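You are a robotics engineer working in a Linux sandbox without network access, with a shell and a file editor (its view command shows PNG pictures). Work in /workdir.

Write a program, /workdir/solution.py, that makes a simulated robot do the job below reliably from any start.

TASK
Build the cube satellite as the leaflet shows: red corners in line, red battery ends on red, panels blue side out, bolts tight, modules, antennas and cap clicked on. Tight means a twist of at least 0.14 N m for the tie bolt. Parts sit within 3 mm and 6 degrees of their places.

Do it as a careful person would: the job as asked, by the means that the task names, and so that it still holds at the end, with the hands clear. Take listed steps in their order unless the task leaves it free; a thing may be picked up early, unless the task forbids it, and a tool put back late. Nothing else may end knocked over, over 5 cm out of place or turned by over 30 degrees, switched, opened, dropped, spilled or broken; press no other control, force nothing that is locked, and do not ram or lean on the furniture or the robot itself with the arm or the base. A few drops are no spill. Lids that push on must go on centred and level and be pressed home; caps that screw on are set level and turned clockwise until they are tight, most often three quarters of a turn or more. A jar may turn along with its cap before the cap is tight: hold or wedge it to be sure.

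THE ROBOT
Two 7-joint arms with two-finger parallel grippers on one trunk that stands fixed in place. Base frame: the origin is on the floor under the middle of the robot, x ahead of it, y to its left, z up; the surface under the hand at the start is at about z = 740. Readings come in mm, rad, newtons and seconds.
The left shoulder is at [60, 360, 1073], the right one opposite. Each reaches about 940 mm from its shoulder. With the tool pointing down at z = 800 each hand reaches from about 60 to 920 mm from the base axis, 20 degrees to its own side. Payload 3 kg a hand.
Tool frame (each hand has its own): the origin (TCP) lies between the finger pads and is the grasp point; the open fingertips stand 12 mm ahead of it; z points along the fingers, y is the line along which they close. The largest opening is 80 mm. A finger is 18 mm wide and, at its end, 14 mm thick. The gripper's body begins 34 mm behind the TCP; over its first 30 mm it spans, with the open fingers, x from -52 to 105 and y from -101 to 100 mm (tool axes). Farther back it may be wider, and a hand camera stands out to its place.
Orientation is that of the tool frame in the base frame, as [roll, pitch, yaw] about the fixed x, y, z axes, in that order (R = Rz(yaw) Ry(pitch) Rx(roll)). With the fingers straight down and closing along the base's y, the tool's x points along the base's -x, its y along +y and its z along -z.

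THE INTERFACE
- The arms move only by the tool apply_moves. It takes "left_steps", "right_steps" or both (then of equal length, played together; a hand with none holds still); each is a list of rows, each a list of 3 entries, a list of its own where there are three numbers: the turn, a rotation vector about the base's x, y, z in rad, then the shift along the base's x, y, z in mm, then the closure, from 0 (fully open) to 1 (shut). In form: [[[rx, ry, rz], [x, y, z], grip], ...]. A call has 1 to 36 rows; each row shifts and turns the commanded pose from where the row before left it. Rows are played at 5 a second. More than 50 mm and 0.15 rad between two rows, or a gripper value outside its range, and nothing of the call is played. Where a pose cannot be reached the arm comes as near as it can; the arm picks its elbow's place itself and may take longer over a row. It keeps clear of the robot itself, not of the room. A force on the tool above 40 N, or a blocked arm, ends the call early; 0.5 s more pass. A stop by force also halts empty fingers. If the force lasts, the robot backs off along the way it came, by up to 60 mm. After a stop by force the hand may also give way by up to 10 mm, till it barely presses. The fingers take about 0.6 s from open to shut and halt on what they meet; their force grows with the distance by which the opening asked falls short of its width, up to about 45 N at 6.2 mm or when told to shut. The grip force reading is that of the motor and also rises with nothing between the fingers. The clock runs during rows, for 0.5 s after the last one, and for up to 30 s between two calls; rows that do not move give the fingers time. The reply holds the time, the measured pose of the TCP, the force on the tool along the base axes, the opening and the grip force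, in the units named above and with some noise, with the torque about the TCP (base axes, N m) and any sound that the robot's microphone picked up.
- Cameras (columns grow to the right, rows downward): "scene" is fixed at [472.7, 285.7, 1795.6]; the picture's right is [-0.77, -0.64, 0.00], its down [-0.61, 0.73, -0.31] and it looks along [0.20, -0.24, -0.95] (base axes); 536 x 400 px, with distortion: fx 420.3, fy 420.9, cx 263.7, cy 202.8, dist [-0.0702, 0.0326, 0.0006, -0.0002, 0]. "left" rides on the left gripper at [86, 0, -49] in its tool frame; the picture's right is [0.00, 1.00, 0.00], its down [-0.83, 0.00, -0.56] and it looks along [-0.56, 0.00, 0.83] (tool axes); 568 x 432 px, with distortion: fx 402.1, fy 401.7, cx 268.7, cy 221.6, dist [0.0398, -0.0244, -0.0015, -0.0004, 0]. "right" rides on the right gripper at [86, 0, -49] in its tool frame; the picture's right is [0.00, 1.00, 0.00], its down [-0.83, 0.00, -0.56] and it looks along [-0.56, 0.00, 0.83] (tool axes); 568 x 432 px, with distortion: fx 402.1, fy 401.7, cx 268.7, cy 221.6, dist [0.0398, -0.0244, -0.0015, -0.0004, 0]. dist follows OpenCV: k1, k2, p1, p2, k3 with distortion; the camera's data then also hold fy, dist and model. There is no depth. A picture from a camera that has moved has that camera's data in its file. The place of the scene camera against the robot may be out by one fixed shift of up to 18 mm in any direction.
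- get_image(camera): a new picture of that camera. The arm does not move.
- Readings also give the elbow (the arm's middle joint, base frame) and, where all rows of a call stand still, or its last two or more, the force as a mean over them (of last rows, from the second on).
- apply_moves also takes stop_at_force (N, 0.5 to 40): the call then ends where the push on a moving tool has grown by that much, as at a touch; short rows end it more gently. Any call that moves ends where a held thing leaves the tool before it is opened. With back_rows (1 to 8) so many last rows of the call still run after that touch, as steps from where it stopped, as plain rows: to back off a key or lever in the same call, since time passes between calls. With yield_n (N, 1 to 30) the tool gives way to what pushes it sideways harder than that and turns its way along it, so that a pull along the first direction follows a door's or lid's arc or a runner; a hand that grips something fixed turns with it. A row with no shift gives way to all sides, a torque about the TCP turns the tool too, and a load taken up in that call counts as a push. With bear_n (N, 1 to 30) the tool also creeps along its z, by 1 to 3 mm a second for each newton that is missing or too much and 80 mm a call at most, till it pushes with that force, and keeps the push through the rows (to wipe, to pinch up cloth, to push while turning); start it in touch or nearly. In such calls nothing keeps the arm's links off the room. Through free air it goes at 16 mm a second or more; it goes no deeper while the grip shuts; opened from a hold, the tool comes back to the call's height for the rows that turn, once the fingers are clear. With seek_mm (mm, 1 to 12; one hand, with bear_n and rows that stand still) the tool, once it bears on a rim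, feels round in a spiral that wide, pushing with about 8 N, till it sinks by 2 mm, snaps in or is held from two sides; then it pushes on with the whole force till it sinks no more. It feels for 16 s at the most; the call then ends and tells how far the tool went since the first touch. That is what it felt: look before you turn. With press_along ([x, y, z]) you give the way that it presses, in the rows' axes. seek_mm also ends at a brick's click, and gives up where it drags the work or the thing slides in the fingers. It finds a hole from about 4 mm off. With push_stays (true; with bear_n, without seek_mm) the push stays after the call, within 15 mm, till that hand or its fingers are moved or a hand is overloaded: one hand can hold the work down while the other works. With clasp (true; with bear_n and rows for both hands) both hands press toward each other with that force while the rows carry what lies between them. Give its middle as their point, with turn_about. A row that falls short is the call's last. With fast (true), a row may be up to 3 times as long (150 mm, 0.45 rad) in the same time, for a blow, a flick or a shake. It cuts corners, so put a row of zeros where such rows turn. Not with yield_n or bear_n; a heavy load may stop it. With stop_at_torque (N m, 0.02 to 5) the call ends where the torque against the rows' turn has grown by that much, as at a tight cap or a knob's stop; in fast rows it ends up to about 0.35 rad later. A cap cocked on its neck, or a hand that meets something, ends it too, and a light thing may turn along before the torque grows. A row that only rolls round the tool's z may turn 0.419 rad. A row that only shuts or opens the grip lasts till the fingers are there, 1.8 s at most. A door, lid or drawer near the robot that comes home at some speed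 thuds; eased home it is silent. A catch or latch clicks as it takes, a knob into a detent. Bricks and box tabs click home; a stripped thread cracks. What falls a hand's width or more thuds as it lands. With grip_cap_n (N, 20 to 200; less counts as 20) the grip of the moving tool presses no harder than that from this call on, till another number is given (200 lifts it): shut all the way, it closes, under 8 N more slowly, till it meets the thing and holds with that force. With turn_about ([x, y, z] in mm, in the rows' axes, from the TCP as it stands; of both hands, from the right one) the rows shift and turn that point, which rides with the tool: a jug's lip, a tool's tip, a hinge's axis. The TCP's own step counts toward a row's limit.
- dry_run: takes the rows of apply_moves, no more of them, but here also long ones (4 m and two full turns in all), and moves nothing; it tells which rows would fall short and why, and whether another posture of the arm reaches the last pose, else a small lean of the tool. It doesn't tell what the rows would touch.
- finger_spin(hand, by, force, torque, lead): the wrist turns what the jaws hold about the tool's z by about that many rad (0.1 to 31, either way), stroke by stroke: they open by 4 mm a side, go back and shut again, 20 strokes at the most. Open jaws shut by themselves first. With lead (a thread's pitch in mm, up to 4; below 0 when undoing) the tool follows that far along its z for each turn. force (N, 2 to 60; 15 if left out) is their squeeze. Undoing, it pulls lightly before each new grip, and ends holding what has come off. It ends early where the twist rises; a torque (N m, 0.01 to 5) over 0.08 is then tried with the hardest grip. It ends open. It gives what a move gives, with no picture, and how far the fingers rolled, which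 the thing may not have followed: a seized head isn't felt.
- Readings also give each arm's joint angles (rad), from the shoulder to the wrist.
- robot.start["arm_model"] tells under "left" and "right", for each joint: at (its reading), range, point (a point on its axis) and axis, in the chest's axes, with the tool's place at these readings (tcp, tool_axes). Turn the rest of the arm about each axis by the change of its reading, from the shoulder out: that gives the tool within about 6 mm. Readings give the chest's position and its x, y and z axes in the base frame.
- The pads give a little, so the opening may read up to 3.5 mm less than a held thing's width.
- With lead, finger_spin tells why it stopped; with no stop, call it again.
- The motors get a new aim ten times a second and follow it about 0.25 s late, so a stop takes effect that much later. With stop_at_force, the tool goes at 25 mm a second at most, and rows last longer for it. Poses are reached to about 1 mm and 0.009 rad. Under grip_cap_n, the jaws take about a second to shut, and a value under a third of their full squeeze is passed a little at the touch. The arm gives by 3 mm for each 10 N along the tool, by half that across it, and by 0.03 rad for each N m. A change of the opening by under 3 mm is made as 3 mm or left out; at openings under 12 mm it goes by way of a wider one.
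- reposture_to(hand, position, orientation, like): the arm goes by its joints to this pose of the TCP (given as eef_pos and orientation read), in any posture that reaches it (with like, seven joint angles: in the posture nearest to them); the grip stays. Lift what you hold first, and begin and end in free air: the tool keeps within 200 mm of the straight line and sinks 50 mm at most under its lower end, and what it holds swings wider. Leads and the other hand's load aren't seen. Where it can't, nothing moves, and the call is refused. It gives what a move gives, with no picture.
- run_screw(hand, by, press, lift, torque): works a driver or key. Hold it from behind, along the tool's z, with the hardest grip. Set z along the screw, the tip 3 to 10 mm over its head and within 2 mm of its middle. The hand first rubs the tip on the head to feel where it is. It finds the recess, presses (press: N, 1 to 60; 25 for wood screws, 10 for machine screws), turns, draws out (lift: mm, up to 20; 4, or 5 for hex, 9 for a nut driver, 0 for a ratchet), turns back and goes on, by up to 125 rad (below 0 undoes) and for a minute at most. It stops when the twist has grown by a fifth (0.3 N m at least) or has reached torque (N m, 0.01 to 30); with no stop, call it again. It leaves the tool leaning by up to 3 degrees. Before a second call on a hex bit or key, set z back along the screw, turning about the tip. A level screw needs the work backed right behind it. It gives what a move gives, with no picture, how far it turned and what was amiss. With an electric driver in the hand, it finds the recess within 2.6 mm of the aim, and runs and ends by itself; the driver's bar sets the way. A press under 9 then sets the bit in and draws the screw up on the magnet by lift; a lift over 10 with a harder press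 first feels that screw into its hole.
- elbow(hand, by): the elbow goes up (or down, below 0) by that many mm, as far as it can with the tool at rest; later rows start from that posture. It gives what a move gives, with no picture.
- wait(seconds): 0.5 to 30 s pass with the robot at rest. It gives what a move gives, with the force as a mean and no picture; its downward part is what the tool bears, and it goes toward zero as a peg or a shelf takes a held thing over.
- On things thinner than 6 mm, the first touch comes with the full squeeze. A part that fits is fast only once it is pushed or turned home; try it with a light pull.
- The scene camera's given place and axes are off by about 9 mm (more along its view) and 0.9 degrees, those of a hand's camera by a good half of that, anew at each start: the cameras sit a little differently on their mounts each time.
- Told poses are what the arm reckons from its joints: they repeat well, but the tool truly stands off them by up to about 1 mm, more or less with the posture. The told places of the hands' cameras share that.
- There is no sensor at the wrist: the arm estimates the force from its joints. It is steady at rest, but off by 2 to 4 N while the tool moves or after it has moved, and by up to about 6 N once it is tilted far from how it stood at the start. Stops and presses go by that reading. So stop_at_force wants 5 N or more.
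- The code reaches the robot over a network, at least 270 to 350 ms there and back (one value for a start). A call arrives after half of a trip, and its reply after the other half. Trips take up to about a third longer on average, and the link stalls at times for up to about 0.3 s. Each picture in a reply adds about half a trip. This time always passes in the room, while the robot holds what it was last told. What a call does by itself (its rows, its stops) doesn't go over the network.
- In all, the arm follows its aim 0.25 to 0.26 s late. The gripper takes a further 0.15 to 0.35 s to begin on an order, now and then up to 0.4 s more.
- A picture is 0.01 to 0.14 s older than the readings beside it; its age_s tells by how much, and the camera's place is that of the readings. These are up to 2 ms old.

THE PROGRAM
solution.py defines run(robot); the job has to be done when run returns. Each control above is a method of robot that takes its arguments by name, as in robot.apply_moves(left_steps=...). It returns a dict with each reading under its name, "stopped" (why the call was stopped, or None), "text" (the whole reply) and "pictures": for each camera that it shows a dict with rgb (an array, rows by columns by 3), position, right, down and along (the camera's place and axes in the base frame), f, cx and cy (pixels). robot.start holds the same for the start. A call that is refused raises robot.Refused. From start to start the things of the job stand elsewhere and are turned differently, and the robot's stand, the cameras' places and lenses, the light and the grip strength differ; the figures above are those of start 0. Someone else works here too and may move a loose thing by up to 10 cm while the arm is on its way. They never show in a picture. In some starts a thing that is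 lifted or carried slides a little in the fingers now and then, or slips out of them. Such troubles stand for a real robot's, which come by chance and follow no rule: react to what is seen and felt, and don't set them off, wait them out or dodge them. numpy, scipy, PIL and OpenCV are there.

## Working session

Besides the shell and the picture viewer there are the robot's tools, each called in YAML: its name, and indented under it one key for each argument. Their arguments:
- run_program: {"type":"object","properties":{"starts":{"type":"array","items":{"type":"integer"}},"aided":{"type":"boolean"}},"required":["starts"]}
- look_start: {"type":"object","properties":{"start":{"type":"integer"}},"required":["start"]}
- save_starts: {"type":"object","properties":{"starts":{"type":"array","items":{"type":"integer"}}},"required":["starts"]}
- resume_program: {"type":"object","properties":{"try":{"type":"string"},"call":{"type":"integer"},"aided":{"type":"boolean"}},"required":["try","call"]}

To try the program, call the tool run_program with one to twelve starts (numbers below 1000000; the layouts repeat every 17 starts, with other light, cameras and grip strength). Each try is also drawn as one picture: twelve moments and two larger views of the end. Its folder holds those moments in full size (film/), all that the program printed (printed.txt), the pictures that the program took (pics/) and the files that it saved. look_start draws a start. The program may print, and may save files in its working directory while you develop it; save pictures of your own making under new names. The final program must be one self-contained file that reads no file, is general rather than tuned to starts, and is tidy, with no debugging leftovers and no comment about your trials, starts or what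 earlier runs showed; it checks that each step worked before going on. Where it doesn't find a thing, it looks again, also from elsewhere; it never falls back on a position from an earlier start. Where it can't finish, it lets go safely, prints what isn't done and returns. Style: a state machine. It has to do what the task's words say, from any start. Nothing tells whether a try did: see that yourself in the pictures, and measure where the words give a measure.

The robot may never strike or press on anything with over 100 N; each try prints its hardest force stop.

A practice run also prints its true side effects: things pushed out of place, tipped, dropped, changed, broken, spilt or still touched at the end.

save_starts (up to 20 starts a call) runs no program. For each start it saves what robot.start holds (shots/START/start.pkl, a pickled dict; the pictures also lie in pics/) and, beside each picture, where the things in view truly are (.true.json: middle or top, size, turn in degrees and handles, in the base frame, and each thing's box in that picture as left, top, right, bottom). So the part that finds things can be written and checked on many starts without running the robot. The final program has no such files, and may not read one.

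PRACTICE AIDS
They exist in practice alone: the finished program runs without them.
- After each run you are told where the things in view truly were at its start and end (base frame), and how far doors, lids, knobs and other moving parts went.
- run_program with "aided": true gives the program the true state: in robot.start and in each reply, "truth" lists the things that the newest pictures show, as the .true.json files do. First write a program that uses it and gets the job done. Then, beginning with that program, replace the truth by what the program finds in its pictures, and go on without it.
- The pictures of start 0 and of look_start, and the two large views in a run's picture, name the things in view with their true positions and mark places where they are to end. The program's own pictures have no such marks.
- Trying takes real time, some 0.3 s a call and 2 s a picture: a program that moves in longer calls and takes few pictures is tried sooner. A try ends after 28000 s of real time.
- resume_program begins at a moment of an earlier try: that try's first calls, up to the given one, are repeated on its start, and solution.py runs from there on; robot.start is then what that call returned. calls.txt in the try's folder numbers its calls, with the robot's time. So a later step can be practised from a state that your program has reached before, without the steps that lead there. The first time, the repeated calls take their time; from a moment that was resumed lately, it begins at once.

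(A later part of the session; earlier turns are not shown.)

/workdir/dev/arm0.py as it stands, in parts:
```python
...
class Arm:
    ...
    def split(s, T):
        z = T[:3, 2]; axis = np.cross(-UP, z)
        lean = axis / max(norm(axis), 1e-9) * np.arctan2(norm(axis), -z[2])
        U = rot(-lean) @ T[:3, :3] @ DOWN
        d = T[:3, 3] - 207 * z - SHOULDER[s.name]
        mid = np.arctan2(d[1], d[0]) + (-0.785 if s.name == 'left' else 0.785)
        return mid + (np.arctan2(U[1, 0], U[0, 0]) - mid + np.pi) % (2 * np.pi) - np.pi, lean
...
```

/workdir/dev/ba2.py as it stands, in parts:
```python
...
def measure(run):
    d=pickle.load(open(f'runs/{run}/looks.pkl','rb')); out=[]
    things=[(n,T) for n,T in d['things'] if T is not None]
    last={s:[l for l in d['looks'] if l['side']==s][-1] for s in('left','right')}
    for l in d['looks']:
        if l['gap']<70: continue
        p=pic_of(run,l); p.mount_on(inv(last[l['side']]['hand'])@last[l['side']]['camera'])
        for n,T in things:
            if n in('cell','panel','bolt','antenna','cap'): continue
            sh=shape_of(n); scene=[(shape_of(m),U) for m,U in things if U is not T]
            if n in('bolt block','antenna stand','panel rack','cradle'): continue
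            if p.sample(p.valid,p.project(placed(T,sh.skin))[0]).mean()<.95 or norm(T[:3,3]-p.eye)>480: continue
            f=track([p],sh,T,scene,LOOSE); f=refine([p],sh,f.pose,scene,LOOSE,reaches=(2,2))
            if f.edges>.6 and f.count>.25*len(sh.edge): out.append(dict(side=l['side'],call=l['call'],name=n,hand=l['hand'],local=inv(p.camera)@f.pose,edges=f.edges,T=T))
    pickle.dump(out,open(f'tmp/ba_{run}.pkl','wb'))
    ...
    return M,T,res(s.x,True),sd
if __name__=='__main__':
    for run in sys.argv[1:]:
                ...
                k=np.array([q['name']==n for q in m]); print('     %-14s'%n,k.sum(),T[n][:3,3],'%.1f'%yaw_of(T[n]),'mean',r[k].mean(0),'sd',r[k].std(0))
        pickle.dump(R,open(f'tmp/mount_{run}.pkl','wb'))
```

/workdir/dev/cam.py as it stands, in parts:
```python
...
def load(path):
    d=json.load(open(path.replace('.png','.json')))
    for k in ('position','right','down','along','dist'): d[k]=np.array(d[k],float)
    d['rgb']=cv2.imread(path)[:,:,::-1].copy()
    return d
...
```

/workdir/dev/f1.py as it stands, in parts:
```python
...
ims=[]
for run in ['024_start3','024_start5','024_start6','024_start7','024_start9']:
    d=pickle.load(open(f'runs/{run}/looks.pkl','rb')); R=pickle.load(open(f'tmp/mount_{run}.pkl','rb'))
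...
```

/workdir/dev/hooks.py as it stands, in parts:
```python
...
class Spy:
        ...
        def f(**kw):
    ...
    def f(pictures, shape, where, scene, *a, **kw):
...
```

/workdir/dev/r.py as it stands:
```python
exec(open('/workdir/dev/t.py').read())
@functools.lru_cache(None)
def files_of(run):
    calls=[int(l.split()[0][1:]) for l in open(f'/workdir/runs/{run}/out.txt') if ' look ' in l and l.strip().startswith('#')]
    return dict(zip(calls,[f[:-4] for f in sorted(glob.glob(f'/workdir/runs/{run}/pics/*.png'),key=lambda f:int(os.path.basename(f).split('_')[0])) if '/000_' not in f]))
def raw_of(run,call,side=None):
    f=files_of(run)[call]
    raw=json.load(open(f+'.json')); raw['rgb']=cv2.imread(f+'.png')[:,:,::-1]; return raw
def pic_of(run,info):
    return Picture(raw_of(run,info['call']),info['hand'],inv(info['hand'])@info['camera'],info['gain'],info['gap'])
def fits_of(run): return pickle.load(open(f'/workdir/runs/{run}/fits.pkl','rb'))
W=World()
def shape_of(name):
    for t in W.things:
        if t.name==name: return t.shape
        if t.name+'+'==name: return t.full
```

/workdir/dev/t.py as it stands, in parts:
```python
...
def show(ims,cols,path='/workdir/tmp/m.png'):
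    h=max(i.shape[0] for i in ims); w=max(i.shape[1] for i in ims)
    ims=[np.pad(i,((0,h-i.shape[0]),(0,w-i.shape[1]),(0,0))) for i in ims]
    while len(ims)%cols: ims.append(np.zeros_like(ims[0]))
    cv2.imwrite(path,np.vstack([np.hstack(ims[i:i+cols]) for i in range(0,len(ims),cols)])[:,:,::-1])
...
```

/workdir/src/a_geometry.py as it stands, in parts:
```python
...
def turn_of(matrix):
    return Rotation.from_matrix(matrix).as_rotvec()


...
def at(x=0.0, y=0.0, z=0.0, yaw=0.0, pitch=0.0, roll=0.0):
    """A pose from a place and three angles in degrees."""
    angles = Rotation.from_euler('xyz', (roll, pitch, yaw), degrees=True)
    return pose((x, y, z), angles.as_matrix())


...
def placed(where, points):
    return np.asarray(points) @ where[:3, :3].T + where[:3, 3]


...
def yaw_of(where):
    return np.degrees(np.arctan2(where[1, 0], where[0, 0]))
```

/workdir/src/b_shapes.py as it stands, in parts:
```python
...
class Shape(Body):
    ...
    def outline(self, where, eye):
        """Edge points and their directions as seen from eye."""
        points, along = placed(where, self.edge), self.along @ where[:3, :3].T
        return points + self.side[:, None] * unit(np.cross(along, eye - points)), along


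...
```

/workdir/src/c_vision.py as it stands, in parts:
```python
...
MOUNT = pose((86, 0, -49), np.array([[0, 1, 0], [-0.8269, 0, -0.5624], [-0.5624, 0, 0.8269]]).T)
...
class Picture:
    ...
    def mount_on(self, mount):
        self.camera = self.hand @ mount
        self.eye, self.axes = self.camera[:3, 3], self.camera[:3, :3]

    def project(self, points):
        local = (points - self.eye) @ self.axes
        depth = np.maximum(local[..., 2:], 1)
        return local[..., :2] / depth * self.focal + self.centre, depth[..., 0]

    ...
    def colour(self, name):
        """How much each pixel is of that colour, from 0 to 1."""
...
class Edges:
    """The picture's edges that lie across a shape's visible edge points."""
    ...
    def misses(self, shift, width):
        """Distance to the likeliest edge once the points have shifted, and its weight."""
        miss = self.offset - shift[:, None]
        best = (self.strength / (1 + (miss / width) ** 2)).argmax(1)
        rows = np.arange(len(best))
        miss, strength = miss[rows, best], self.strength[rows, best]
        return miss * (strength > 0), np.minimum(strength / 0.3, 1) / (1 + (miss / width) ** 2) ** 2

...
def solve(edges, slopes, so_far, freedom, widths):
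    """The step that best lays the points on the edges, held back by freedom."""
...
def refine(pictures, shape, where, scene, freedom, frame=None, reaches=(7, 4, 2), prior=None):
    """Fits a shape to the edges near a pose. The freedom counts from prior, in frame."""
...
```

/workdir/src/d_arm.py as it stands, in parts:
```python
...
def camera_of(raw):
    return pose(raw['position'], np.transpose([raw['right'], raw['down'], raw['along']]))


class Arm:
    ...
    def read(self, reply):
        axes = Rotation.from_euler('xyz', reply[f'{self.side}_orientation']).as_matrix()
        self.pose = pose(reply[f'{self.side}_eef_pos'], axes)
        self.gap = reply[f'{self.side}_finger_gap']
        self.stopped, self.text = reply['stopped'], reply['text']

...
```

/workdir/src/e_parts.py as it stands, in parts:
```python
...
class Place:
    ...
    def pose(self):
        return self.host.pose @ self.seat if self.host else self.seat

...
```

View /workdir/tmp/m.png

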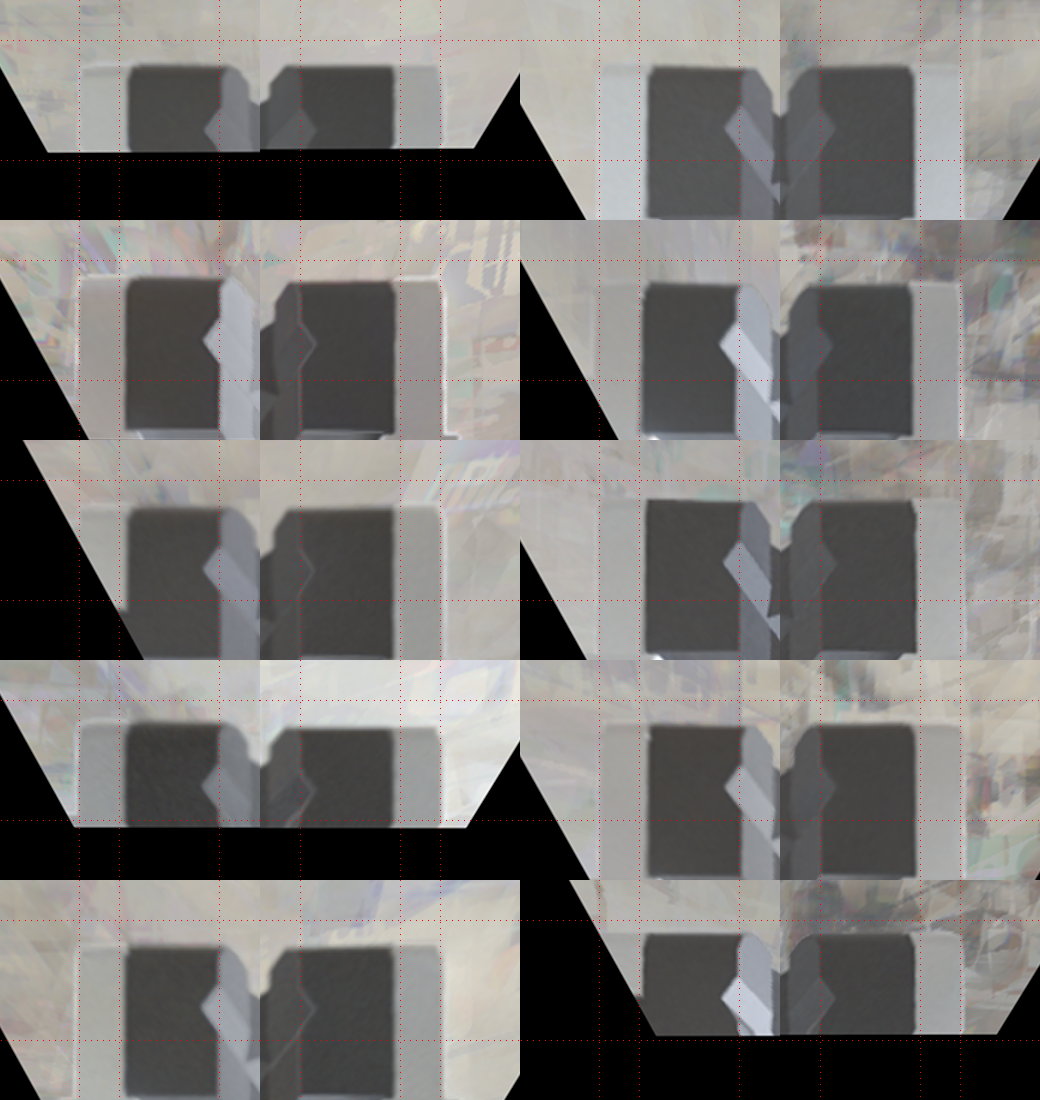

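```bash
cd /workdir; cat > dev/e5.py <<'EOF'
"""per-edge offsets of a shape from many views"""
exec(open('/workdir/dev/ba2.py').read().split("if __name__")[0])
RUNS=['024_start3','024_start5','024_start6','024_start7','024_start9']
def views(name,maxd=330):
    for run in RUNS:
        d=pickle.load(open(f'runs/{run}/looks.pkl','rb')); R=pickle.load(open(f'tmp/mount_{run}.pkl','rb'))
        things=[(n,T) for n,T in d['things'] if T is not None]
        for n,T in things:
            if n!=name: continue
            scene=[(shape_of(m),U) for m,U in things if U is not T]
            for side in R:
                ps=[]
                for l in d['looks']:
                    if l['side']!=side or l['gap']<70: continue
                    c=placed(inv(l['hand']@R[side])@T,shape_of(n).centre)
                    if norm(c)<maxd and c[2]>0 and abs(c[0]/c[2])<.6 and abs(c[1]/c[2])<.45: p=pic_of(run,l); p.mount_on(R[side]); ps.append(p)
                if len(ps)>=3: yield run,side,ps,T,scene
def edge_offsets(name,maxd=330,freedom=(5,5,.01,.0001,.0001,.1),sh=None,level=None):
    sh=sh or shape_of(name); acc={}
    keys=[(tuple(np.round(p-a*(p@a),1)+0),tuple(np.round(a,1)+0),tuple(np.round(f,1)+0),tuple(np.round(g,1)+0),s) for p,a,f,g,s in zip(sh.edge,sh.along,*sh.flanks,sh.side)]
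    for run,side,ps,T,scene in views(name,maxd):
        T=at(*T[:2,3],level or (762 if name=='jig' else 740),yaw_of(T)); f=refine(ps,sh,T,scene,freedom); T=f.pose; print(run,side,len(ps),fs(f))
        for p in ps:
            e=Edges(p,sh,T,scene,4); miss,w=e.misses(np.zeros(len(e.points)),2); allp=sh.outline(T,p.eye)[0]
            for q,g,m,ww in zip(e.points,e.gain,miss,w):
                i=norm(allp-q,axis=1).argmin(); k=keys[i]
                G=np.array([g@T[:3,:3]@k[2],g@T[:3,:3]@k[3]]) if not k[4] else np.array([g@(q-placed(T,sh.edge[i]))/abs(k[4]),0])
                if sh.solids[0].is_round or (abs(np.array(k[1])).max()<1 or k[4]): k=('round',k[0][2] if not k[4] else abs(k[4]),k[2] if not k[4] else 'side','','')
                acc.setdefault(k,[]).append((*G,m,ww))
    for k,v in acc.items():
        v=np.array(v); w=v[:,3]
        if w.sum()<15: continue
        A=v[:,:2].T*w@v[:,:2]+np.eye(2)*.02*w.sum(); o=np.linalg.solve(A,v[:,:2].T@(w*v[:,2]))
        print(' ',np.array(k[0]),'along',np.array(k[1]),'shift',(o[0]*np.array(k[2])+o[1]*np.array(k[3])) if k[0]!='round' else (k[2],o),'n',len(v),'w %.2f'%w.mean())
if __name__=='__main__':
    for n in sys.argv[1:]: print(n); edge_offsets(n)
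EOF
python3 dev/e5.py jig > tmp/a.txt & python3 dev/e5.py "orange module" > tmp/b.txt; wait; cat tmp/a.txt tmp/b.txt
```

```text
jig
024_start3 left 5 [770.81 100.02 762.  ] yaw -0.0 tilt 0.0 e 0.83 c 0.69 n 2088
024_start3 right 3 [769.86 100.02 762.  ] yaw -0.0 tilt 0.0 e 0.91 c 0.69 n 1255
024_start5 left 5 [771.4  100.39 762.  ] yaw -0.0 tilt 0.0 e 0.78 c 0.70 n 2096
024_start5 right 3 [770.95  98.7  762.  ] yaw -0.2 tilt 0.0 e 0.79 c 0.48 n 1220
024_start6 left 5 [770.59  99.97 762.  ] yaw -0.0 tilt 0.0 e 0.81 c 0.70 n 2091
024_start6 right 3 [770.06 100.88 762.  ] yaw 0.1 tilt 0.0 e 0.82 c 0.43 n 1253
024_start7 left 5 [769.94 101.04 762.  ] yaw -0.1 tilt 0.0 e 0.71 c 0.74 n 2086
024_start7 right 3 [770.4   99.93 762.  ] yaw -0.0 tilt 0.0 e 0.82 c 0.66 n 1290
024_start9 left 5 [770.11 100.2  762.  ] yaw -0.0 tilt 0.0 e 0.81 c 0.70 n 2086
024_start9 right 3 [769.79  99.36 762.  ] yaw -0.0 tilt 0.0 e 0.87 c 0.50 n 1216
  [  0.   77.6 -11.5] along [1. 0. 0.] shift [-0.   -0.01 -0.05] n 1361 w 0.72
  [  0.  -77.6 -11.5] along [1. 0. 0.] shift [0.   0.15 0.75] n 1365 w 0.65
  [  0.  -77.6 -22. ] along [1. 0. 0.] shift [-0.    0.12  0.02] n 615 w 0.76
  [ 69.8   0.  -11.5] along [0. 1. 0.] shift [-0.06  0.    0.5 ] n 1560 w 0.87
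  [-69.8   0.  -11.5] along [0. 1. 0.] shift [0.17 0.   1.19] n 1560 w 0.58
  [ 69.8 -77.6   0. ] along [0. 0. 1.] shift [-0.68 -0.26  0.  ] n 57 w 0.86
  [ 0.  69.1 -3.5] along [1. 0. 0.] shift [0.   0.27 0.56] n 280 w 0.63
  [  0.  -69.1  -3.5] along [1. 0. 0.] shift [ 0.   -0.67  0.22] n 280 w 0.56
  [13.8  0.  -3.5] along [0. 1. 0.] shift [-0.09  0.    0.14] n 369 w 0.92
  [-13.8   0.   -3.5] along [0. 1. 0.] shift [ 0.1  -0.   -0.15] n 369 w 0.91
  [ 13.8 -69.1   0. ] along [0. 0. 1.] shift [-0.36 -0.46  0.  ] n 50 w 0.74
  [-13.8  69.1   0. ] along [0. 0. 1.] shift [0.18 0.29 0.  ] n 76 w 0.79
  [ 0. 50.  0.] along [1. 0. 0.] shift [0.   0.16 0.1 ] n 1160 w 0.75
  [  0. -50.   0.] along [1. 0. 0.] shift [ 0.   -0.15 -0.02] n 1000 w 0.84
  [50.  0.  0.] along [0. 1. 0.] shift [ 0.04  0.   -0.02] n 1000 w 0.94
  [-50.   0.   0.] along [0. 1. 0.] shift [-0.32  0.    0.03] n 1160 w 0.81
  [ 50. -50.   0.] along [0. 0. 1.] shift [0.43 0.53 0.  ] n 60 w 0.69
  [-50.  50.   0.] along [0. 0. 1.] shift [-0.24  0.22  0.  ] n 102 w 0.71
  [ 0. 39.  0.] along [1. 0. 0.] shift [ 0.   -0.17  0.14] n 120 w 0.88
  [ 0. 22.  0.] along [1. 0. 0.] shift [ 0. -0. -0.] n 120 w 0.92
  [-39.   0.   0.] along [0. 1. 0.] shift [-0.25  0.    0.2 ] n 40 w 0.89
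  [-50.  39.   0.] along [0. 0. 1.] shift [-0.03  0.01  0.  ] n 86 w 0.52
  [-50.  22.   0.] along [0. 0. 1.] shift [ 0.09 -0.05  0.  ] n 88 w 0.52
  [ 0. 26.  0.] along [1. 0. 0.] shift [0.   0.01 0.01] n 160 w 0.92
  [-24.   0.   0.] along [0. 1. 0.] shift [-0.29  0.    0.21] n 240 w 0.89
  [-39.   0.   0.] along [0. 1. 0.] shift [-0.05  0.    0.08] n 120 w 0.92
  round along 0.0 shift ((np.float64(0.0), np.float64(0.0), np.float64(1.0)), array([-0.12, -0.15])) n 960 w 0.88
  [-5.6 31.8  0. ] along [1.  0.2 0. ] shift [-0.05  0.26 -0.1 ] n 40 w 0.81
  [45.6  0.   0. ] along [0. 1. 0.] shift [-0.22 -0.   -0.16] n 80 w 0.88
  [ 9.1 51.6  0. ] along [-1.   0.2  0. ] shift [-0.04 -0.22 -0.1 ] n 40 w 0.88
  [  9.1 -51.6   0. ] along [1.  0.2 0. ] shift [-0.05  0.27 -0.13] n 40 w 0.81
  [ -5.6 -31.8   0. ] along [-1.   0.2  0. ] shift [-0.05 -0.23 -0.01] n 40 w 0.87
  [  6.5 -36.9   0. ] along [1.  0.2 0. ] shift [-0.03  0.13 -0.21] n 40 w 0.83
  [-40.4   0.    0. ] along [0. 1. 0.] shift [-0.27  0.    0.03] n 80 w 0.85
  [ -8.2 -46.5   0. ] along [-1.   0.2  0. ] shift [-0.04 -0.18  0.04] n 40 w 0.87
  [-8.2 46.5  0. ] along [1.  0.2 0. ] shift [-0.04  0.2  -0.06] n 40 w 0.84
  [ 6.5 36.9  0. ] along [-1.   0.2  0. ] shift [-0.04 -0.21 -0.08] n 40 w 0.87
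  [-69.8   0.  -22. ] along [0. 1. 0.] shift [-0.01  0.    0.57] n 1019 w 0.81
  [-69.8  77.6   0. ] along [0. 0. 1.] shift [-0.09 -0.22  0.  ] n 102 w 0.87
  [-69.8 -77.6   0. ] along [0. 0. 1.] shift [ 0.03  0.12 -0.  ] n 90 w 0.85
  [-13.8 -69.1   0. ] along [0. 0. 1.] shift [ 0.11 -0.11  0.  ] n 60 w 0.66
  [-50. -50.   0.] along [0. 0. 1.] shift [ 0.1   0.07 -0.  ] n 90 w 0.68
  [-39.  50.   0.] along [0. 0. 1.] shift [-0.33  0.23  0.  ] n 33 w 0.46
  [  0.   77.6 -22. ] along [1. 0. 0.] shift [ 0.   -0.22 -0.24] n 350 w 0.76
  [69.8 77.6  0. ] along [0. 0. 1.] shift [ 0.35 -0.22  0.  ] n 27 w 0.82
  [50. 50.  0.] along [0. 0. 1.] shift [-0.43  0.35  0.  ] n 31 w 0.89
  [-24.  50.   0.] along [0. 0. 1.] shift [ 0.14 -0.1   0.  ] n 31 w 0.56
orange module
024_start3 right 13 [ 653.76 -170.52  740.  ] yaw 28.3 tilt 0.0 e 0.77 c 0.75 n 1642
024_start5 right 12 [ 685.68 -216.62  740.  ] yaw -11.0 tilt 0.0 e 0.82 c 0.89 n 1543
024_start6 right 13 [ 618.2  -160.07  740.  ] yaw 160.1 tilt 0.0 e 0.79 c 0.62 n 1663
024_start7 right 13 [ 644.1  -183.27  740.  ] yaw 0.5 tilt 0.0 e 0.78 c 0.71 n 1641
024_start9 right 13 [ 669.78 -177.74  740.  ] yaw 150.4 tilt 0.0 e 0.91 c 0.79 n 1613
  [ 0. 15. 20.] along [1. 0. 0.] shift [0.   0.11 0.61] n 511 w 0.75
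  [ 0. 15.  0.] along [1. 0. 0.] shift [0.   0.02 0.55] n 287 w 0.79
  [  0. -15.  20.] along [1. 0. 0.] shift [ 0.   -0.06  0.56] n 504 w 0.78
  [ 8.  0. 20.] along [0. 1. 0.] shift [0.09 0.   0.38] n 959 w 0.77
  [-8.  0. 20.] along [0. 1. 0.] shift [-0.08  0.    0.49] n 959 w 0.81
  [-8.  0.  0.] along [0. 1. 0.] shift [-0.01  0.    0.72] n 527 w 0.72
  [ 8. 15.  0.] along [0. 0. 1.] shift [0.01 0.   0.  ] n 476 w 0.90
  [-8. 15.  0.] along [0. 0. 1.] shift [-0.08 -0.05  0.  ] n 444 w 0.91
  [ -8. -15.   0.] along [0. 0. 1.] shift [-0.08  0.01  0.  ] n 444 w 0.89
  [ 0.  11.  20.3] along [1. 0. 0.] shift [0.   0.04 0.49] n 320 w 0.84
  [  0.  -11.   20.3] along [1. 0. 0.] shift [ 0.   -0.01  0.5 ] n 320 w 0.84
  [ 5.   0.  20.3] along [0. 1. 0.] shift [0.05 0.   0.36] n 704 w 0.84
  [-5.   0.  20.3] along [0. 1. 0.] shift [-0.05  0.    0.39] n 704 w 0.87
  [  0. -15.   0.] along [1. 0. 0.] shift [ 0.   -0.14  1.2 ] n 183 w 0.76
  [8. 0. 0.] along [0. 1. 0.] shift [-0.05 -0.    0.21] n 418 w 0.82
  [  8. -15.   0.] along [0. 0. 1.] shift [-0.05 -0.03  0.  ] n 342 w 0.87
```

```bash
cd /workdir; python3 - <<'EOF'
exec(open('/workdir/dev/r.py').read())
ims=[]
for run in ['023_start5','023_start6']:
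    F=fits_of(run)
    for f in F:
        if f['f']=='search' and f['shape']=='jig' and (not f['fits'] or f['fits'][0][1]<.8):
            p=pic_of(run,f['pics'][0]); im=np.uint8(np.clip(p.rgb*150,0,255)); m=p.colour('red')>.5; im2=im.copy(); im2[m]=(0,255,0)
            ims.append(cv2.resize(im2,None,fx=.7,fy=.7)); u=p.project(np.array([[770-34,135,762.]]))[0][0].astype(int); print(run,f['pics'][0]['call'],[round(float(h[u[1],u[0]]),2) for h in p.hsv])
show(ims,4)
EOF
```

```text
023_start5 15 [335.48, 0.22, 1.87]
023_start5 34 [345.2, 0.31, 1.65]
023_start5 36 [344.59, 0.29, 1.82]
023_start5 44 [344.74, 0.23, 1.76]
023_start5 55 [340.98, 0.26, 1.86]
023_start6 15 [338.2, 0.29, 1.58]
023_start6 17 [343.29, 0.34, 1.53]
023_start6 25 [348.26, 0.34, 1.57]
023_start6 36 [341.68, 0.31, 1.56]
023_start6 44 [339.12, 0.25, 1.67]
023_start6 55 [337.71, 0.3, 1.58]
```

View /workdir/tmp/m.png

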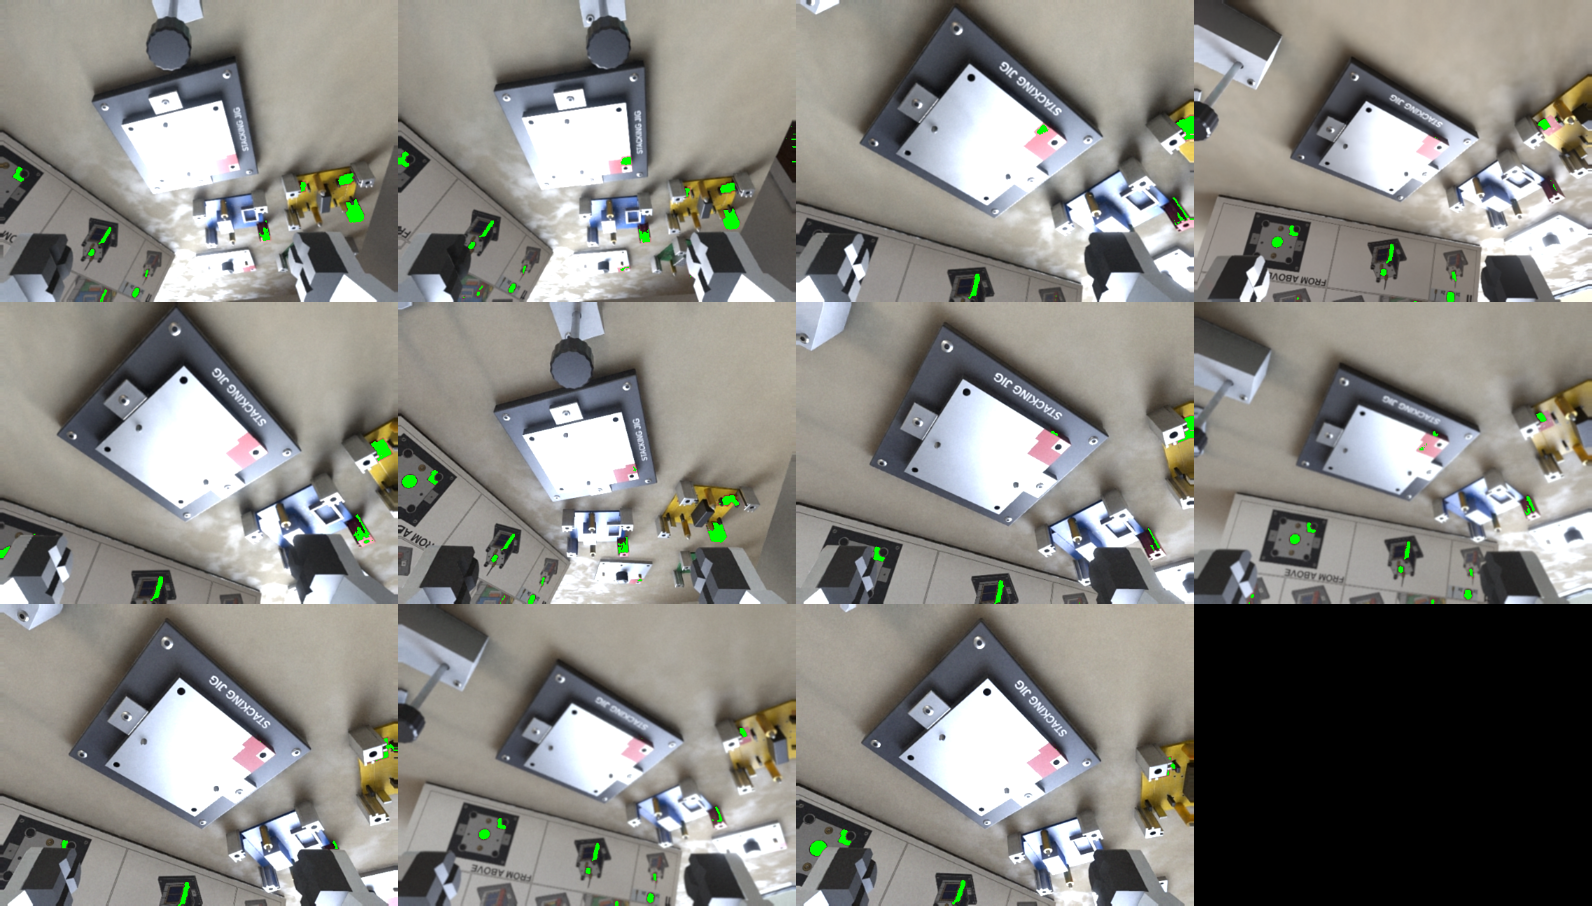

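```bash
cd /workdir; cut -c1-210 runs/023_start5/out.txt | grep -v "look" | sed 's/stops so far: [0-9]*, the hardest at [0-9]* N//' | awk '/#120/{s=1} s' | grep -vE "^(CHOOSE|ACCEPT)" | (head -42; echo ...; tail -22); python3 dev/e5.py cradle | grep -v "^024" | head -20
```

```text
...
cradle
  [ 0. 36.  4.] along [1. 0. 0.] shift [0.   0.03 0.59] n 279 w 0.69
  [  0. -36.   4.] along [1. 0. 0.] shift [ 0.   -0.14  0.77] n 716 w 0.67
  [  0. -36.   0.] along [1. 0. 0.] shift [ 0.   -0.1   0.11] n 695 w 0.75
  [38.  0.  4.] along [0. 1. 0.] shift [0.03 0.   0.36] n 440 w 0.85
  [-38.   0.   4.] along [0. 1. 0.] shift [0.05 0.   0.62] n 585 w 0.77
  [-38.   0.   0.] along [0. 1. 0.] shift [ 0.  -0.   0.1] n 410 w 0.80
  [ 38. -36.   0.] along [0. 0. 1.] shift [-0.21  0.05 -0.  ] n 34 w 0.86
  [-38.  36.   0.] along [0. 0. 1.] shift [ 0.08 -0.28 -0.  ] n 19 w 0.80
  [-38. -36.   0.] along [0. 0. 1.] shift [ 0.05  0.11 -0.  ] n 37 w 0.75
  [ 0.  23.5 12. ] along [1. 0. 0.] shift [ 0.    0.39 -0.11] n 90 w 0.62
  [ 0.  18.5 12. ] along [1. 0. 0.] shift [-0.    0.19 -0.2 ] n 96 w 0.85
  [ 0.  18.5  4. ] along [1. 0. 0.] shift [ 0.    0.63 -0.46] n 78 w 0.42
  [-30.5   0.   12. ] along [0. 1. 0.] shift [-0.28 -0.   -0.26] n 57 w 0.71
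  [-33.5   0.   12. ] along [0. 1. 0.] shift [-0.17  0.   -0.14] n 62 w 0.80
  [-33.5   0.    4. ] along [0. 1. 0.] shift [-0.01  0.    0.17] n 50 w 0.77
  [-30.5  18.5   0. ] along [0. 0. 1.] shift [0.03 0.66 0.  ] n 49 w 0.60
  [-33.5  23.5   0. ] along [0. 0. 1.] shift [-0.26  0.62  0.  ] n 42 w 0.66
  [-33.5  18.5   0. ] along [0. 0. 1.] shift [-0.26 -0.08  0.  ] n 57 w 0.59
  [  0.  -18.5  12. ] along [1. 0. 0.] shift [-0.   -0.58 -0.04] n 109 w 0.49
```

```bash
cd /workdir; cut -c1-230 runs/023_start5/out.txt | grep -v "look" | sed 's/stops so far: [0-9]*, the hardest at [0-9]* N//' | awk '/#119/{s=1} s' | grep -vE "^(CHOOSE|ACCEPT)" > tmp/a.txt; head -32 tmp/a.txt; echo ...; tail -14 tmp/a.txt
```

```text
      #119 l n3 (802.6 99.1 832.8 y-90 l1) gap 21.7 gf 0 F [0, -1, -2] 
CHECK t264 cpu28 rt236 tries 1 cell
    [124] track cell (800.6 99.1 772.2 y-0.3 t90.4) e0.94 c0.91 n99 d[ 0.  -0.2 -0.2] 0.1s
  rests (800.6 99.3 772.4 y-0.3 t90.2) vs seat [ 0.5  0.2 -0.9] 0.1 fast False
  truth [800.0, 100.0, 774.0] -90.0 0 mine [800.6  99.6 772.4]
  plan cell (650.8 -72.5 754.4 y-0.1 t89.8) left cost 4.3 w 64 pick (650.8 -72.5 758.9 y-0 l-0) put (608.8 -72.5 758.8 y-0 l-0) to (608.8 -72.5 754.3 y-0.1 t89.8) RELAY
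APPROACH t264 cpu28 rt238 tries 0 cell
      #122 l n16 (650.8 -72.7 803.5 y0 l0) gap 79.8 gf 0 F [1, -1, -2] 
    [125] track cell (652.6 -70.0 754.6 y-0.7 t89.7) e0.91 c0.98 n96 d[1.7 2.6 0.2] 0.1s
  truth [651.0, -70.0, 755.0] -90.0 0 mine [652.6 -69.6 754.6]
PICK t270 cpu28 rt242 tries 0 cell
      #124 l n2 (652.2 -69.9 796.8 y-0 l0) gap 79.8 gf 0 F [0, -1, -2] 
      #125 l n9 f7 (652.4 -70.0 758.6 y-1 l-0) gap 79.8 gf 0 F [0, -1, -1] 
      #126 l n3 (652.5 -69.8 758.8 y-1 l-0) gap 72.2 gf 34 F [0, -1, -1] 
  !! MISHAP Mishap the fingers missed the cell
RECOVER t277 cpu28 rt245 tries 1 cell
      #127 l n3 (652.4 -69.9 758.8 y-1 l-0) gap 80.2 gf 0 F [0, -1, -1] 
      #128 l n4 (652.8 -70.1 784.0 y-1 l-0) gap 80.2 gf 0 F [-1, -1, -2] 
LOCATE t280 cpu28 rt247 tries 1 cell
      #129 l n9 (642.2 -65.7 909.7 y-36 l12) gap 80.2 gf 0 F [1, -1, -2] 
      #131 l n12 (645.8 -78.3 910.0 y29 l12) gap 80.2 gf 0 F [2, -1, -2] 
      #133 l n21 (651.0 -59.3 909.5 y-101 l12) gap 80.2 gf 0 F [1, 0, -1] 
    [126] search cell (652.6 -70.4 750.6 y0.2 t89.8) e0.73 c0.95 n313 0.5s
    [127] track cell (651.7 -70.0 753.1 y-0.7 t88.9) e0.90 c0.98 n327 d[-0.8  0.3  2.5] 0.2s
  rests (651.7 -70.0 753.1 y-0.7 t88.9) vs seat [42.9  2.4 -1.3] 1.0 fast False
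  truth [651.0, -70.0, 755.0] -90.0 0 mine [651.7 -69.7 753.1]
  plan cell (651.7 -70.0 753.1 y-0.7 t88.9) left cost 4.3 w 64 pick (651.7 -69.9 757.6 y-1 l-1) put (608.8 -72.5 758.8 y-0 l-0) to (608.8 -72.5 754.3 y-0.1 t89.8) RELAY
APPROACH t292 cpu29 rt257 tries 1 cell
      #136 l n19 (651.2 -69.0 803.0 y-1 l-1) gap 80.2 gf 0 F [2, 0, 0] 
    [128] track cell (653.9 -70.1 753.4 y-1.1 t89.4) e0.96 c0.99 n96 d[ 2.2 -0.1  0.3] 0.1s
  truth [651.0, -70.0, 755.0] -90.0 0 mine [654.  -69.7 753.4]
PICK t299 cpu30 rt262 tries 1 cell
...
  plan cell (651.8 -70.0 752.7 y-0.8 t88.6) left cost 4.3 w 64 pick (651.8 -69.9 757.2 y-1 l-1) put (608.8 -72.5 758.8 y-0 l-0) to (608.8 -72.5 754.3 y-0.1 t89.8) RELAY
APPROACH t463 cpu36 rt395 tries 7 cell
      #220 l n19 (652.2 -70.9 802.1 y-1 l2) gap 80.2 gf 0 F [0, -1, -1] 
    [146] track cell (653.8 -70.1 753.1 y-1.2 t89.5) e0.96 c0.99 n96 d[ 2.  -0.1  0.4] 0.1s
  truth [651.0, -70.0, 755.0] -90.0 0 mine [653.8 -69.8 753. ]
PICK t470 cpu36 rt402 tries 7 cell
      #222 l n2 (654.2 -70.2 794.7 y-1 l0) gap 80.2 gf 0 F [1, 0, -2] 
      #223 l n9 f7 (654.6 -70.7 758.0 y-1 l0) gap 80.2 gf 0 F [1, 0, 0] 
      #224 l n3 (654.7 -69.8 757.8 y-1 l0) gap 72.2 gf 34 F [0, 2, 0] 
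  !! MISHAP Mishap the fingers missed the cell
GIVE_UP t476 cpu36 rt405 tries 8 cell
      #225 l n6 (654.3 -69.9 758.3 y-1 l-0) gap 71.8 gf 33 F [1, -1, -1]  stopped in row 4 (left hand): the force on the tool passed its limit at 55 N (the readings are from after the stop); the
FINISH t477 cpu36 rt407 tries 8 cell
      #226 l n26 (654.3 -69.9 758.3 y-1 l-0) gap 71.8 gf 34 F [5, -3, -1]  stopped in row 2 (left hand): the force on the tool passed its limit at 40 N (the readings are from after the stop); th
```

```bash
cd /workdir; python3 - <<'EOF'
exec(open('/workdir/dev/r.py').read())
for l in range(17):
    st=pickle.load(open(f'shots/{l}/start.pkl','rb')); o=[]
    for h in('left','right'):
        T=pose(st[h+'_eef_pos'],Rotation.from_euler('xyz',st[h+'_orientation']).as_matrix()); M=inv(T)@camera_of(st['pictures'][h])
        o+=[(M-MOUNT)[:3,3],(1000*turn_of(MOUNT[:3,:3].T@M[:3,:3])).round(1),st['pictures'][h]['f']]
    print(l,*o,st['chest position'])
EOF
for n in "bolt block" "antenna stand" ; do python3 dev/e5.py "$n" | grep -v "^024" | head -12; done;  python3 dev/e5.py "panel rack" | head -40
```

```text
0 [-0.7   0.44  0.2 ] [-0.1  0.6 -0.8] 402.1 [ 0.8  -1.09  0.5 ] [0.  0.  0.4] 402.1 [-0.1, 0.1, 1073.1]
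1 [-0.   -0.66  0.1 ] [-0.6  0.5  0.6] 402.1 [-0.2   1.09  0.5 ] [-1.  -0.6 -0.1] 402.1 [0.0, 0.0, 1072.9]
2 [ 0.4   0.16 -0.3 ] [-0.5 -1.1  0.1] 402.1 [-1.2   0.18  0.4 ] [-0.5 -0.3 -0.6] 402.1 [0.0, 0.0, 1073.0]
3 [-0.3   0.51 -0.1 ] [-1.4 -0.1  1.1] 402.1 [ 0.7  -1.38  0.5 ] [-1.1 -0.5  1.9] 402.1 [-0.1, 0.1, 1073.1]
4 [ 0.2  -0.57  0.17] [-0.2  0.8  1.8] 402.1 [-0.19  1.07  0.43] [ 1.3 -0.3 -0.3] 402.1 [0.1, 0.0, 1073.2]
5 [-0.2   0.06 -0.07] [ 0.4  0.8 -0.7] 402.1 [ 0.6  -1.14  0.5 ] [ 0.2  0.6 -0.7] 402.1 [-0.1, 0.1, 1073.1]
6 [ 0.5  -0.48  0.  ] [-0.9  0.8 -0.1] 402.1 [-0.8   0.47  0.3 ] [-0.9  0.3 -0.7] 402.1 [-0.1, -0.0, 1073.1]
7 [-0.3  -0.1   0.07] [-1.3  0.3  0.6] 402.1 [1.1  0.08 0.2 ] [-1.  -0.6  1.1] 402.1 [-0.1, -0.0, 1073.1]
8 [-0.5   0.29 -0.1 ] [-0.3 -1.3  0.2] 402.1 [ 1.5  -0.11  0.6 ] [-0.9 -0.5 -0.6] 402.1 [-0.1, 0.1, 1072.9]
9 [0.5  0.06 0.2 ] [ 0.4 -1.3  0.3] 402.1 [-1.1  -0.01  0.4 ] [ 0.4 -0.6 -1.3] 402.1 [0.0, 0.0, 1072.9]
10 [0.6  0.03 0.5 ] [ 0.2  0.4 -0.7] 402.1 [-0.8  -0.29  0.4 ] [ 1.9 -0.1  0.2] 402.1 [0.2, 0.0, 1072.9]
11 [-0.3  -0.55  0.  ] [ 0.1 -0.3 -0.7] 402.1 [0.7  1.07 0.47] [-0.5 -1.7 -1.1] 402.1 [-0.1, 0.1, 1073.0]
12 [-0.7  -0.41 -0.  ] [-0.1 -1.3  1.5] 402.1 [1.   0.62 0.2 ] [-0.5 -1.1  2. ] 402.1 [-0.0, 0.1, 1073.0]
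13 [ 0.45  0.16 -0.21] [-1.1  1.   0.4] 402.1 [-1.1  -0.76  0.3 ] [-1.4  0.6  0.3] 402.1 [0.0, 0.1, 1073.0]
14 [ 0.2  -0.13 -0.1 ] [ 0.1 -1.1 -3.4] 402.1 [-2.1   0.52  2.9 ] [-0.1  0.5 -1.9] 402.1 [-0.2, -0.2, 1072.9]
15 [ 0.4   0.57 -0.1 ] [ 1.4 -0.4  2.2] 402.1 [-0.7  -0.66  0.23] [1.4 0.  1.8] 402.1 [-0.2, 0.2, 1073.0]
16 [0.3  0.28 0.  ] [-0.1 -1.1 -2.1] 402.1 [-1.   -0.72  0.5 ] [ 0.1 -1.7 -1.9] 402.1 [0.0, 0.2, 1072.9]
bolt block
  [ 0. 82. 44.] along [1. 0. 0.] shift [0.   0.05 0.54] n 274 w 0.64
  [  0. -82.  44.] along [1. 0. 0.] shift [ 0.   -0.09  0.27] n 118 w 0.60
  [14.  0. 44.] along [0. 1. 0.] shift [0.12 0.   0.46] n 1453 w 0.78
  [-14.   0.  44.] along [0. 1. 0.] shift [0.12 0.   0.42] n 1065 w 0.71
  [14.  0.  0.] along [0. 1. 0.] shift [-0.05  0.   -0.1 ] n 1538 w 0.79
  [ 14. -82.   0.] along [0. 0. 1.] shift [0.16 0.28 0.  ] n 270 w 0.67
  [ 0. 82.  0.] along [1. 0. 0.] shift [0.   0.07 0.36] n 121 w 0.82
  [-14.   0.   0.] along [0. 1. 0.] shift [ 0.15 -0.    0.27] n 125 w 0.84
  [14. 82.  0.] along [0. 0. 1.] shift [0.07 0.05 0.  ] n 388 w 0.76
  [-14.  82.   0.] along [0. 0. 1.] shift [0.16 0.01 0.  ] n 212 w 0.73
antenna stand
  [ 0. 34.  4.] along [1. 0. 0.] shift [ 0.   -0.14  0.54] n 124 w 0.64
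  [ 0. 34.  0.] along [1. 0. 0.] shift [ 0.   -0.43 -0.25] n 46 w 0.62
  [  0. -34.   4.] along [1. 0. 0.] shift [ 0.   -0.13  0.62] n 253 w 0.67
  [14.  0.  4.] along [0. 1. 0.] shift [-0.05  0.    0.72] n 617 w 0.66
  [-14.   0.   4.] along [0. 1. 0.] shift [0.11 0.   0.59] n 596 w 0.68
  [14.  0.  0.] along [0. 1. 0.] shift [ 0.08  0.   -0.15] n 442 w 0.82
  [ 14. -34.   0.] along [0. 0. 1.] shift [-0.2   0.27 -0.  ] n 24 w 0.78
  [  0. -34.   0.] along [1. 0. 0.] shift [ 0.    0.13 -0.23] n 169 w 0.79
  [-14. -34.   0.] along [0. 0. 1.] shift [ 0.11  0.08 -0.  ] n 25 w 0.81
  [-14.   0.   0.] along [0. 1. 0.] shift [ 0.05  0.   -0.31] n 285 w 0.81
panel rack
024_start5 right 3 [ 844.45 -171.58  740.  ] yaw -0.1 tilt 0.0 e 0.87 c 0.50 n 501
  [-35.   0.   4.] along [0. 1. 0.] shift [-0.54  0.    0.18] n 67 w 0.73
  [-35.   0.   0.] along [0. 1. 0.] shift [-0.17  0.   -0.05] n 67 w 0.96
  [-29.3   0.   20. ] along [0. 1. 0.] shift [ 0.46 -0.   -0.15] n 81 w 0.70
  [-29.3   0.    4. ] along [0. 1. 0.] shift [ 0.38  0.   -0.29] n 59 w 0.87
  [-25.5   0.   20. ] along [0. 1. 0.] shift [ 0.3  -0.   -0.12] n 75 w 0.84
```

```bash
cd /workdir; grep -E "look|#[0-9]+ [lr] n" runs/024_start3/out.txt | sed 's/gf.*//' | awk '/look/{print prev, $5,$6,$7,$8} {prev=$2" "$4" "$5" "$6" "$7" "$8}' | tail -42
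```

```text
r (726.3 71.8 900.9 y33 l-4) [-0.2 0.1 -0.4] 
r (649.8 115.1 940.2 y-7 l-12) [ 0. -0.1 -0.2]
r (599.8 -146.4 956.9 y21 l10) [-0.3 0.3 -0. ]
r (597.8 -366.3 956.9 y-1 l10) [-0.1 0.4 -0.2] 
r (788.9 -366.5 956.4 y-1 l10) [0. 0.3 0.4] 
r (761.0 -150.1 947.6 y16 l2) [ 0. -0. -0.]
l (608.1 149.8 965.3 y-21 l10) [ 0.2 -0.2 -0.1]
l (603.8 372.9 966.4 y1 l10) [-0. -0.6 -0.1] 
l (621.6 277.2 850.8 y79 l20) [ 0.2 0.1 -0.3]
l (603.4 243.2 836.5 y34 l-15) [ 0.2 0.3 -0.1]
l (624.7 253.2 837.9 y-11 l0) [ 0.1 0. -0.3]
l (523.3 372.2 987.1 y1 l-0) [-0.1 0.2 0.1] 
l (532.9 169.9 987.3 y-22 l0) [ 0.3 0.3 -0.3]
l (660.9 246.1 874.1 y-11 l30) [-0.1 -0.1 -0.1] 
l (548.4 267.6 858.0 y-11 l-25) [0.3 0.4 0.2] 
l (613.2 266.1 836.5 y-56 l-15) [ 0.2 0. -0.
l (618.5 222.3 852.0 y-101 l20) [-0. -0.1 -0.2] 
l (619.7 244.5 838.4 y-141 l0) [-0.1 -0.2 -0.2] 
l (634.5 305.0 928.8 y-101 l-0) [ 0.1 0.2 -0.1]
l (604.1 194.6 929.3 y79 l-0) [ 0.4 0.2 -0.2]
l (583.4 62.6 946.2 y-30 l0) [ 0.4 0.2 -0.3]
l (583.5 62.7 946.2 y-30 l0) [ 0.2 0.2 -0.3]
l (583.5 62.7 946.2 y-30 l0) [ 0.3 0.3 -0.3]
l (583.5 62.7 946.2 y-30 l0) [ 0.2 0.2 -0.3]
l (583.5 62.7 946.2 y-30 l0) [ 0.2 0.2 -0.3]
r (698.9 -203.8 904.7 y148 l0) [0. 0.3 0.1] 
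r (648.9 -164.2 885.6 y108 l20) [-0. 0. 0.1] 
r (634.0 -203.0 835.7 y63 l-15) [-0. 0.3 0.2] 
r (642.7 -171.8 821.5 y18 l-8) [-0.1 0.1 -0.2] 
r (562.8 -93.9 970.9 y27 l-0) [ 0. 0. -0.3]
r (554.2 -299.3 971.1 y7 l-0) [-0.1 0.3 0.1] 
r (668.1 -163.9 864.7 y18 l22) [0.2 0. 0.4] 
r (583.2 -191.2 841.7 y18 l-25) [-0. 0.7 -0. ]
r (638.4 -159.9 819.0 y-27 l-15) [ 0. 0.2 -0.3]
r (658.0 -172.2 909.9 y-72 l20) [-0.2 0.2 0. ]
r (638.4 -111.1 913.4 y-72 l-0) [-0.7 -0.4 0.2] 
r (667.5 -231.5 912.8 y108 l0) [-0.4 0.4 0. ]
r (576.2 -58.5 936.4 y30 l-0) [-0. -0.2 0. ]
r (576.4 -58.9 936.4 y30 l-0) [-0.2 0.1 0. ]
r (576.4 -58.9 936.4 y30 l-0) [-0.2 0.1 0. ]
r (576.4 -58.9 936.4 y30 l-0) [-0.2 0.1 0. ]
r (576.4 -58.9 936.4 y30 l-0) [-0.2 0.1 0. ]
```

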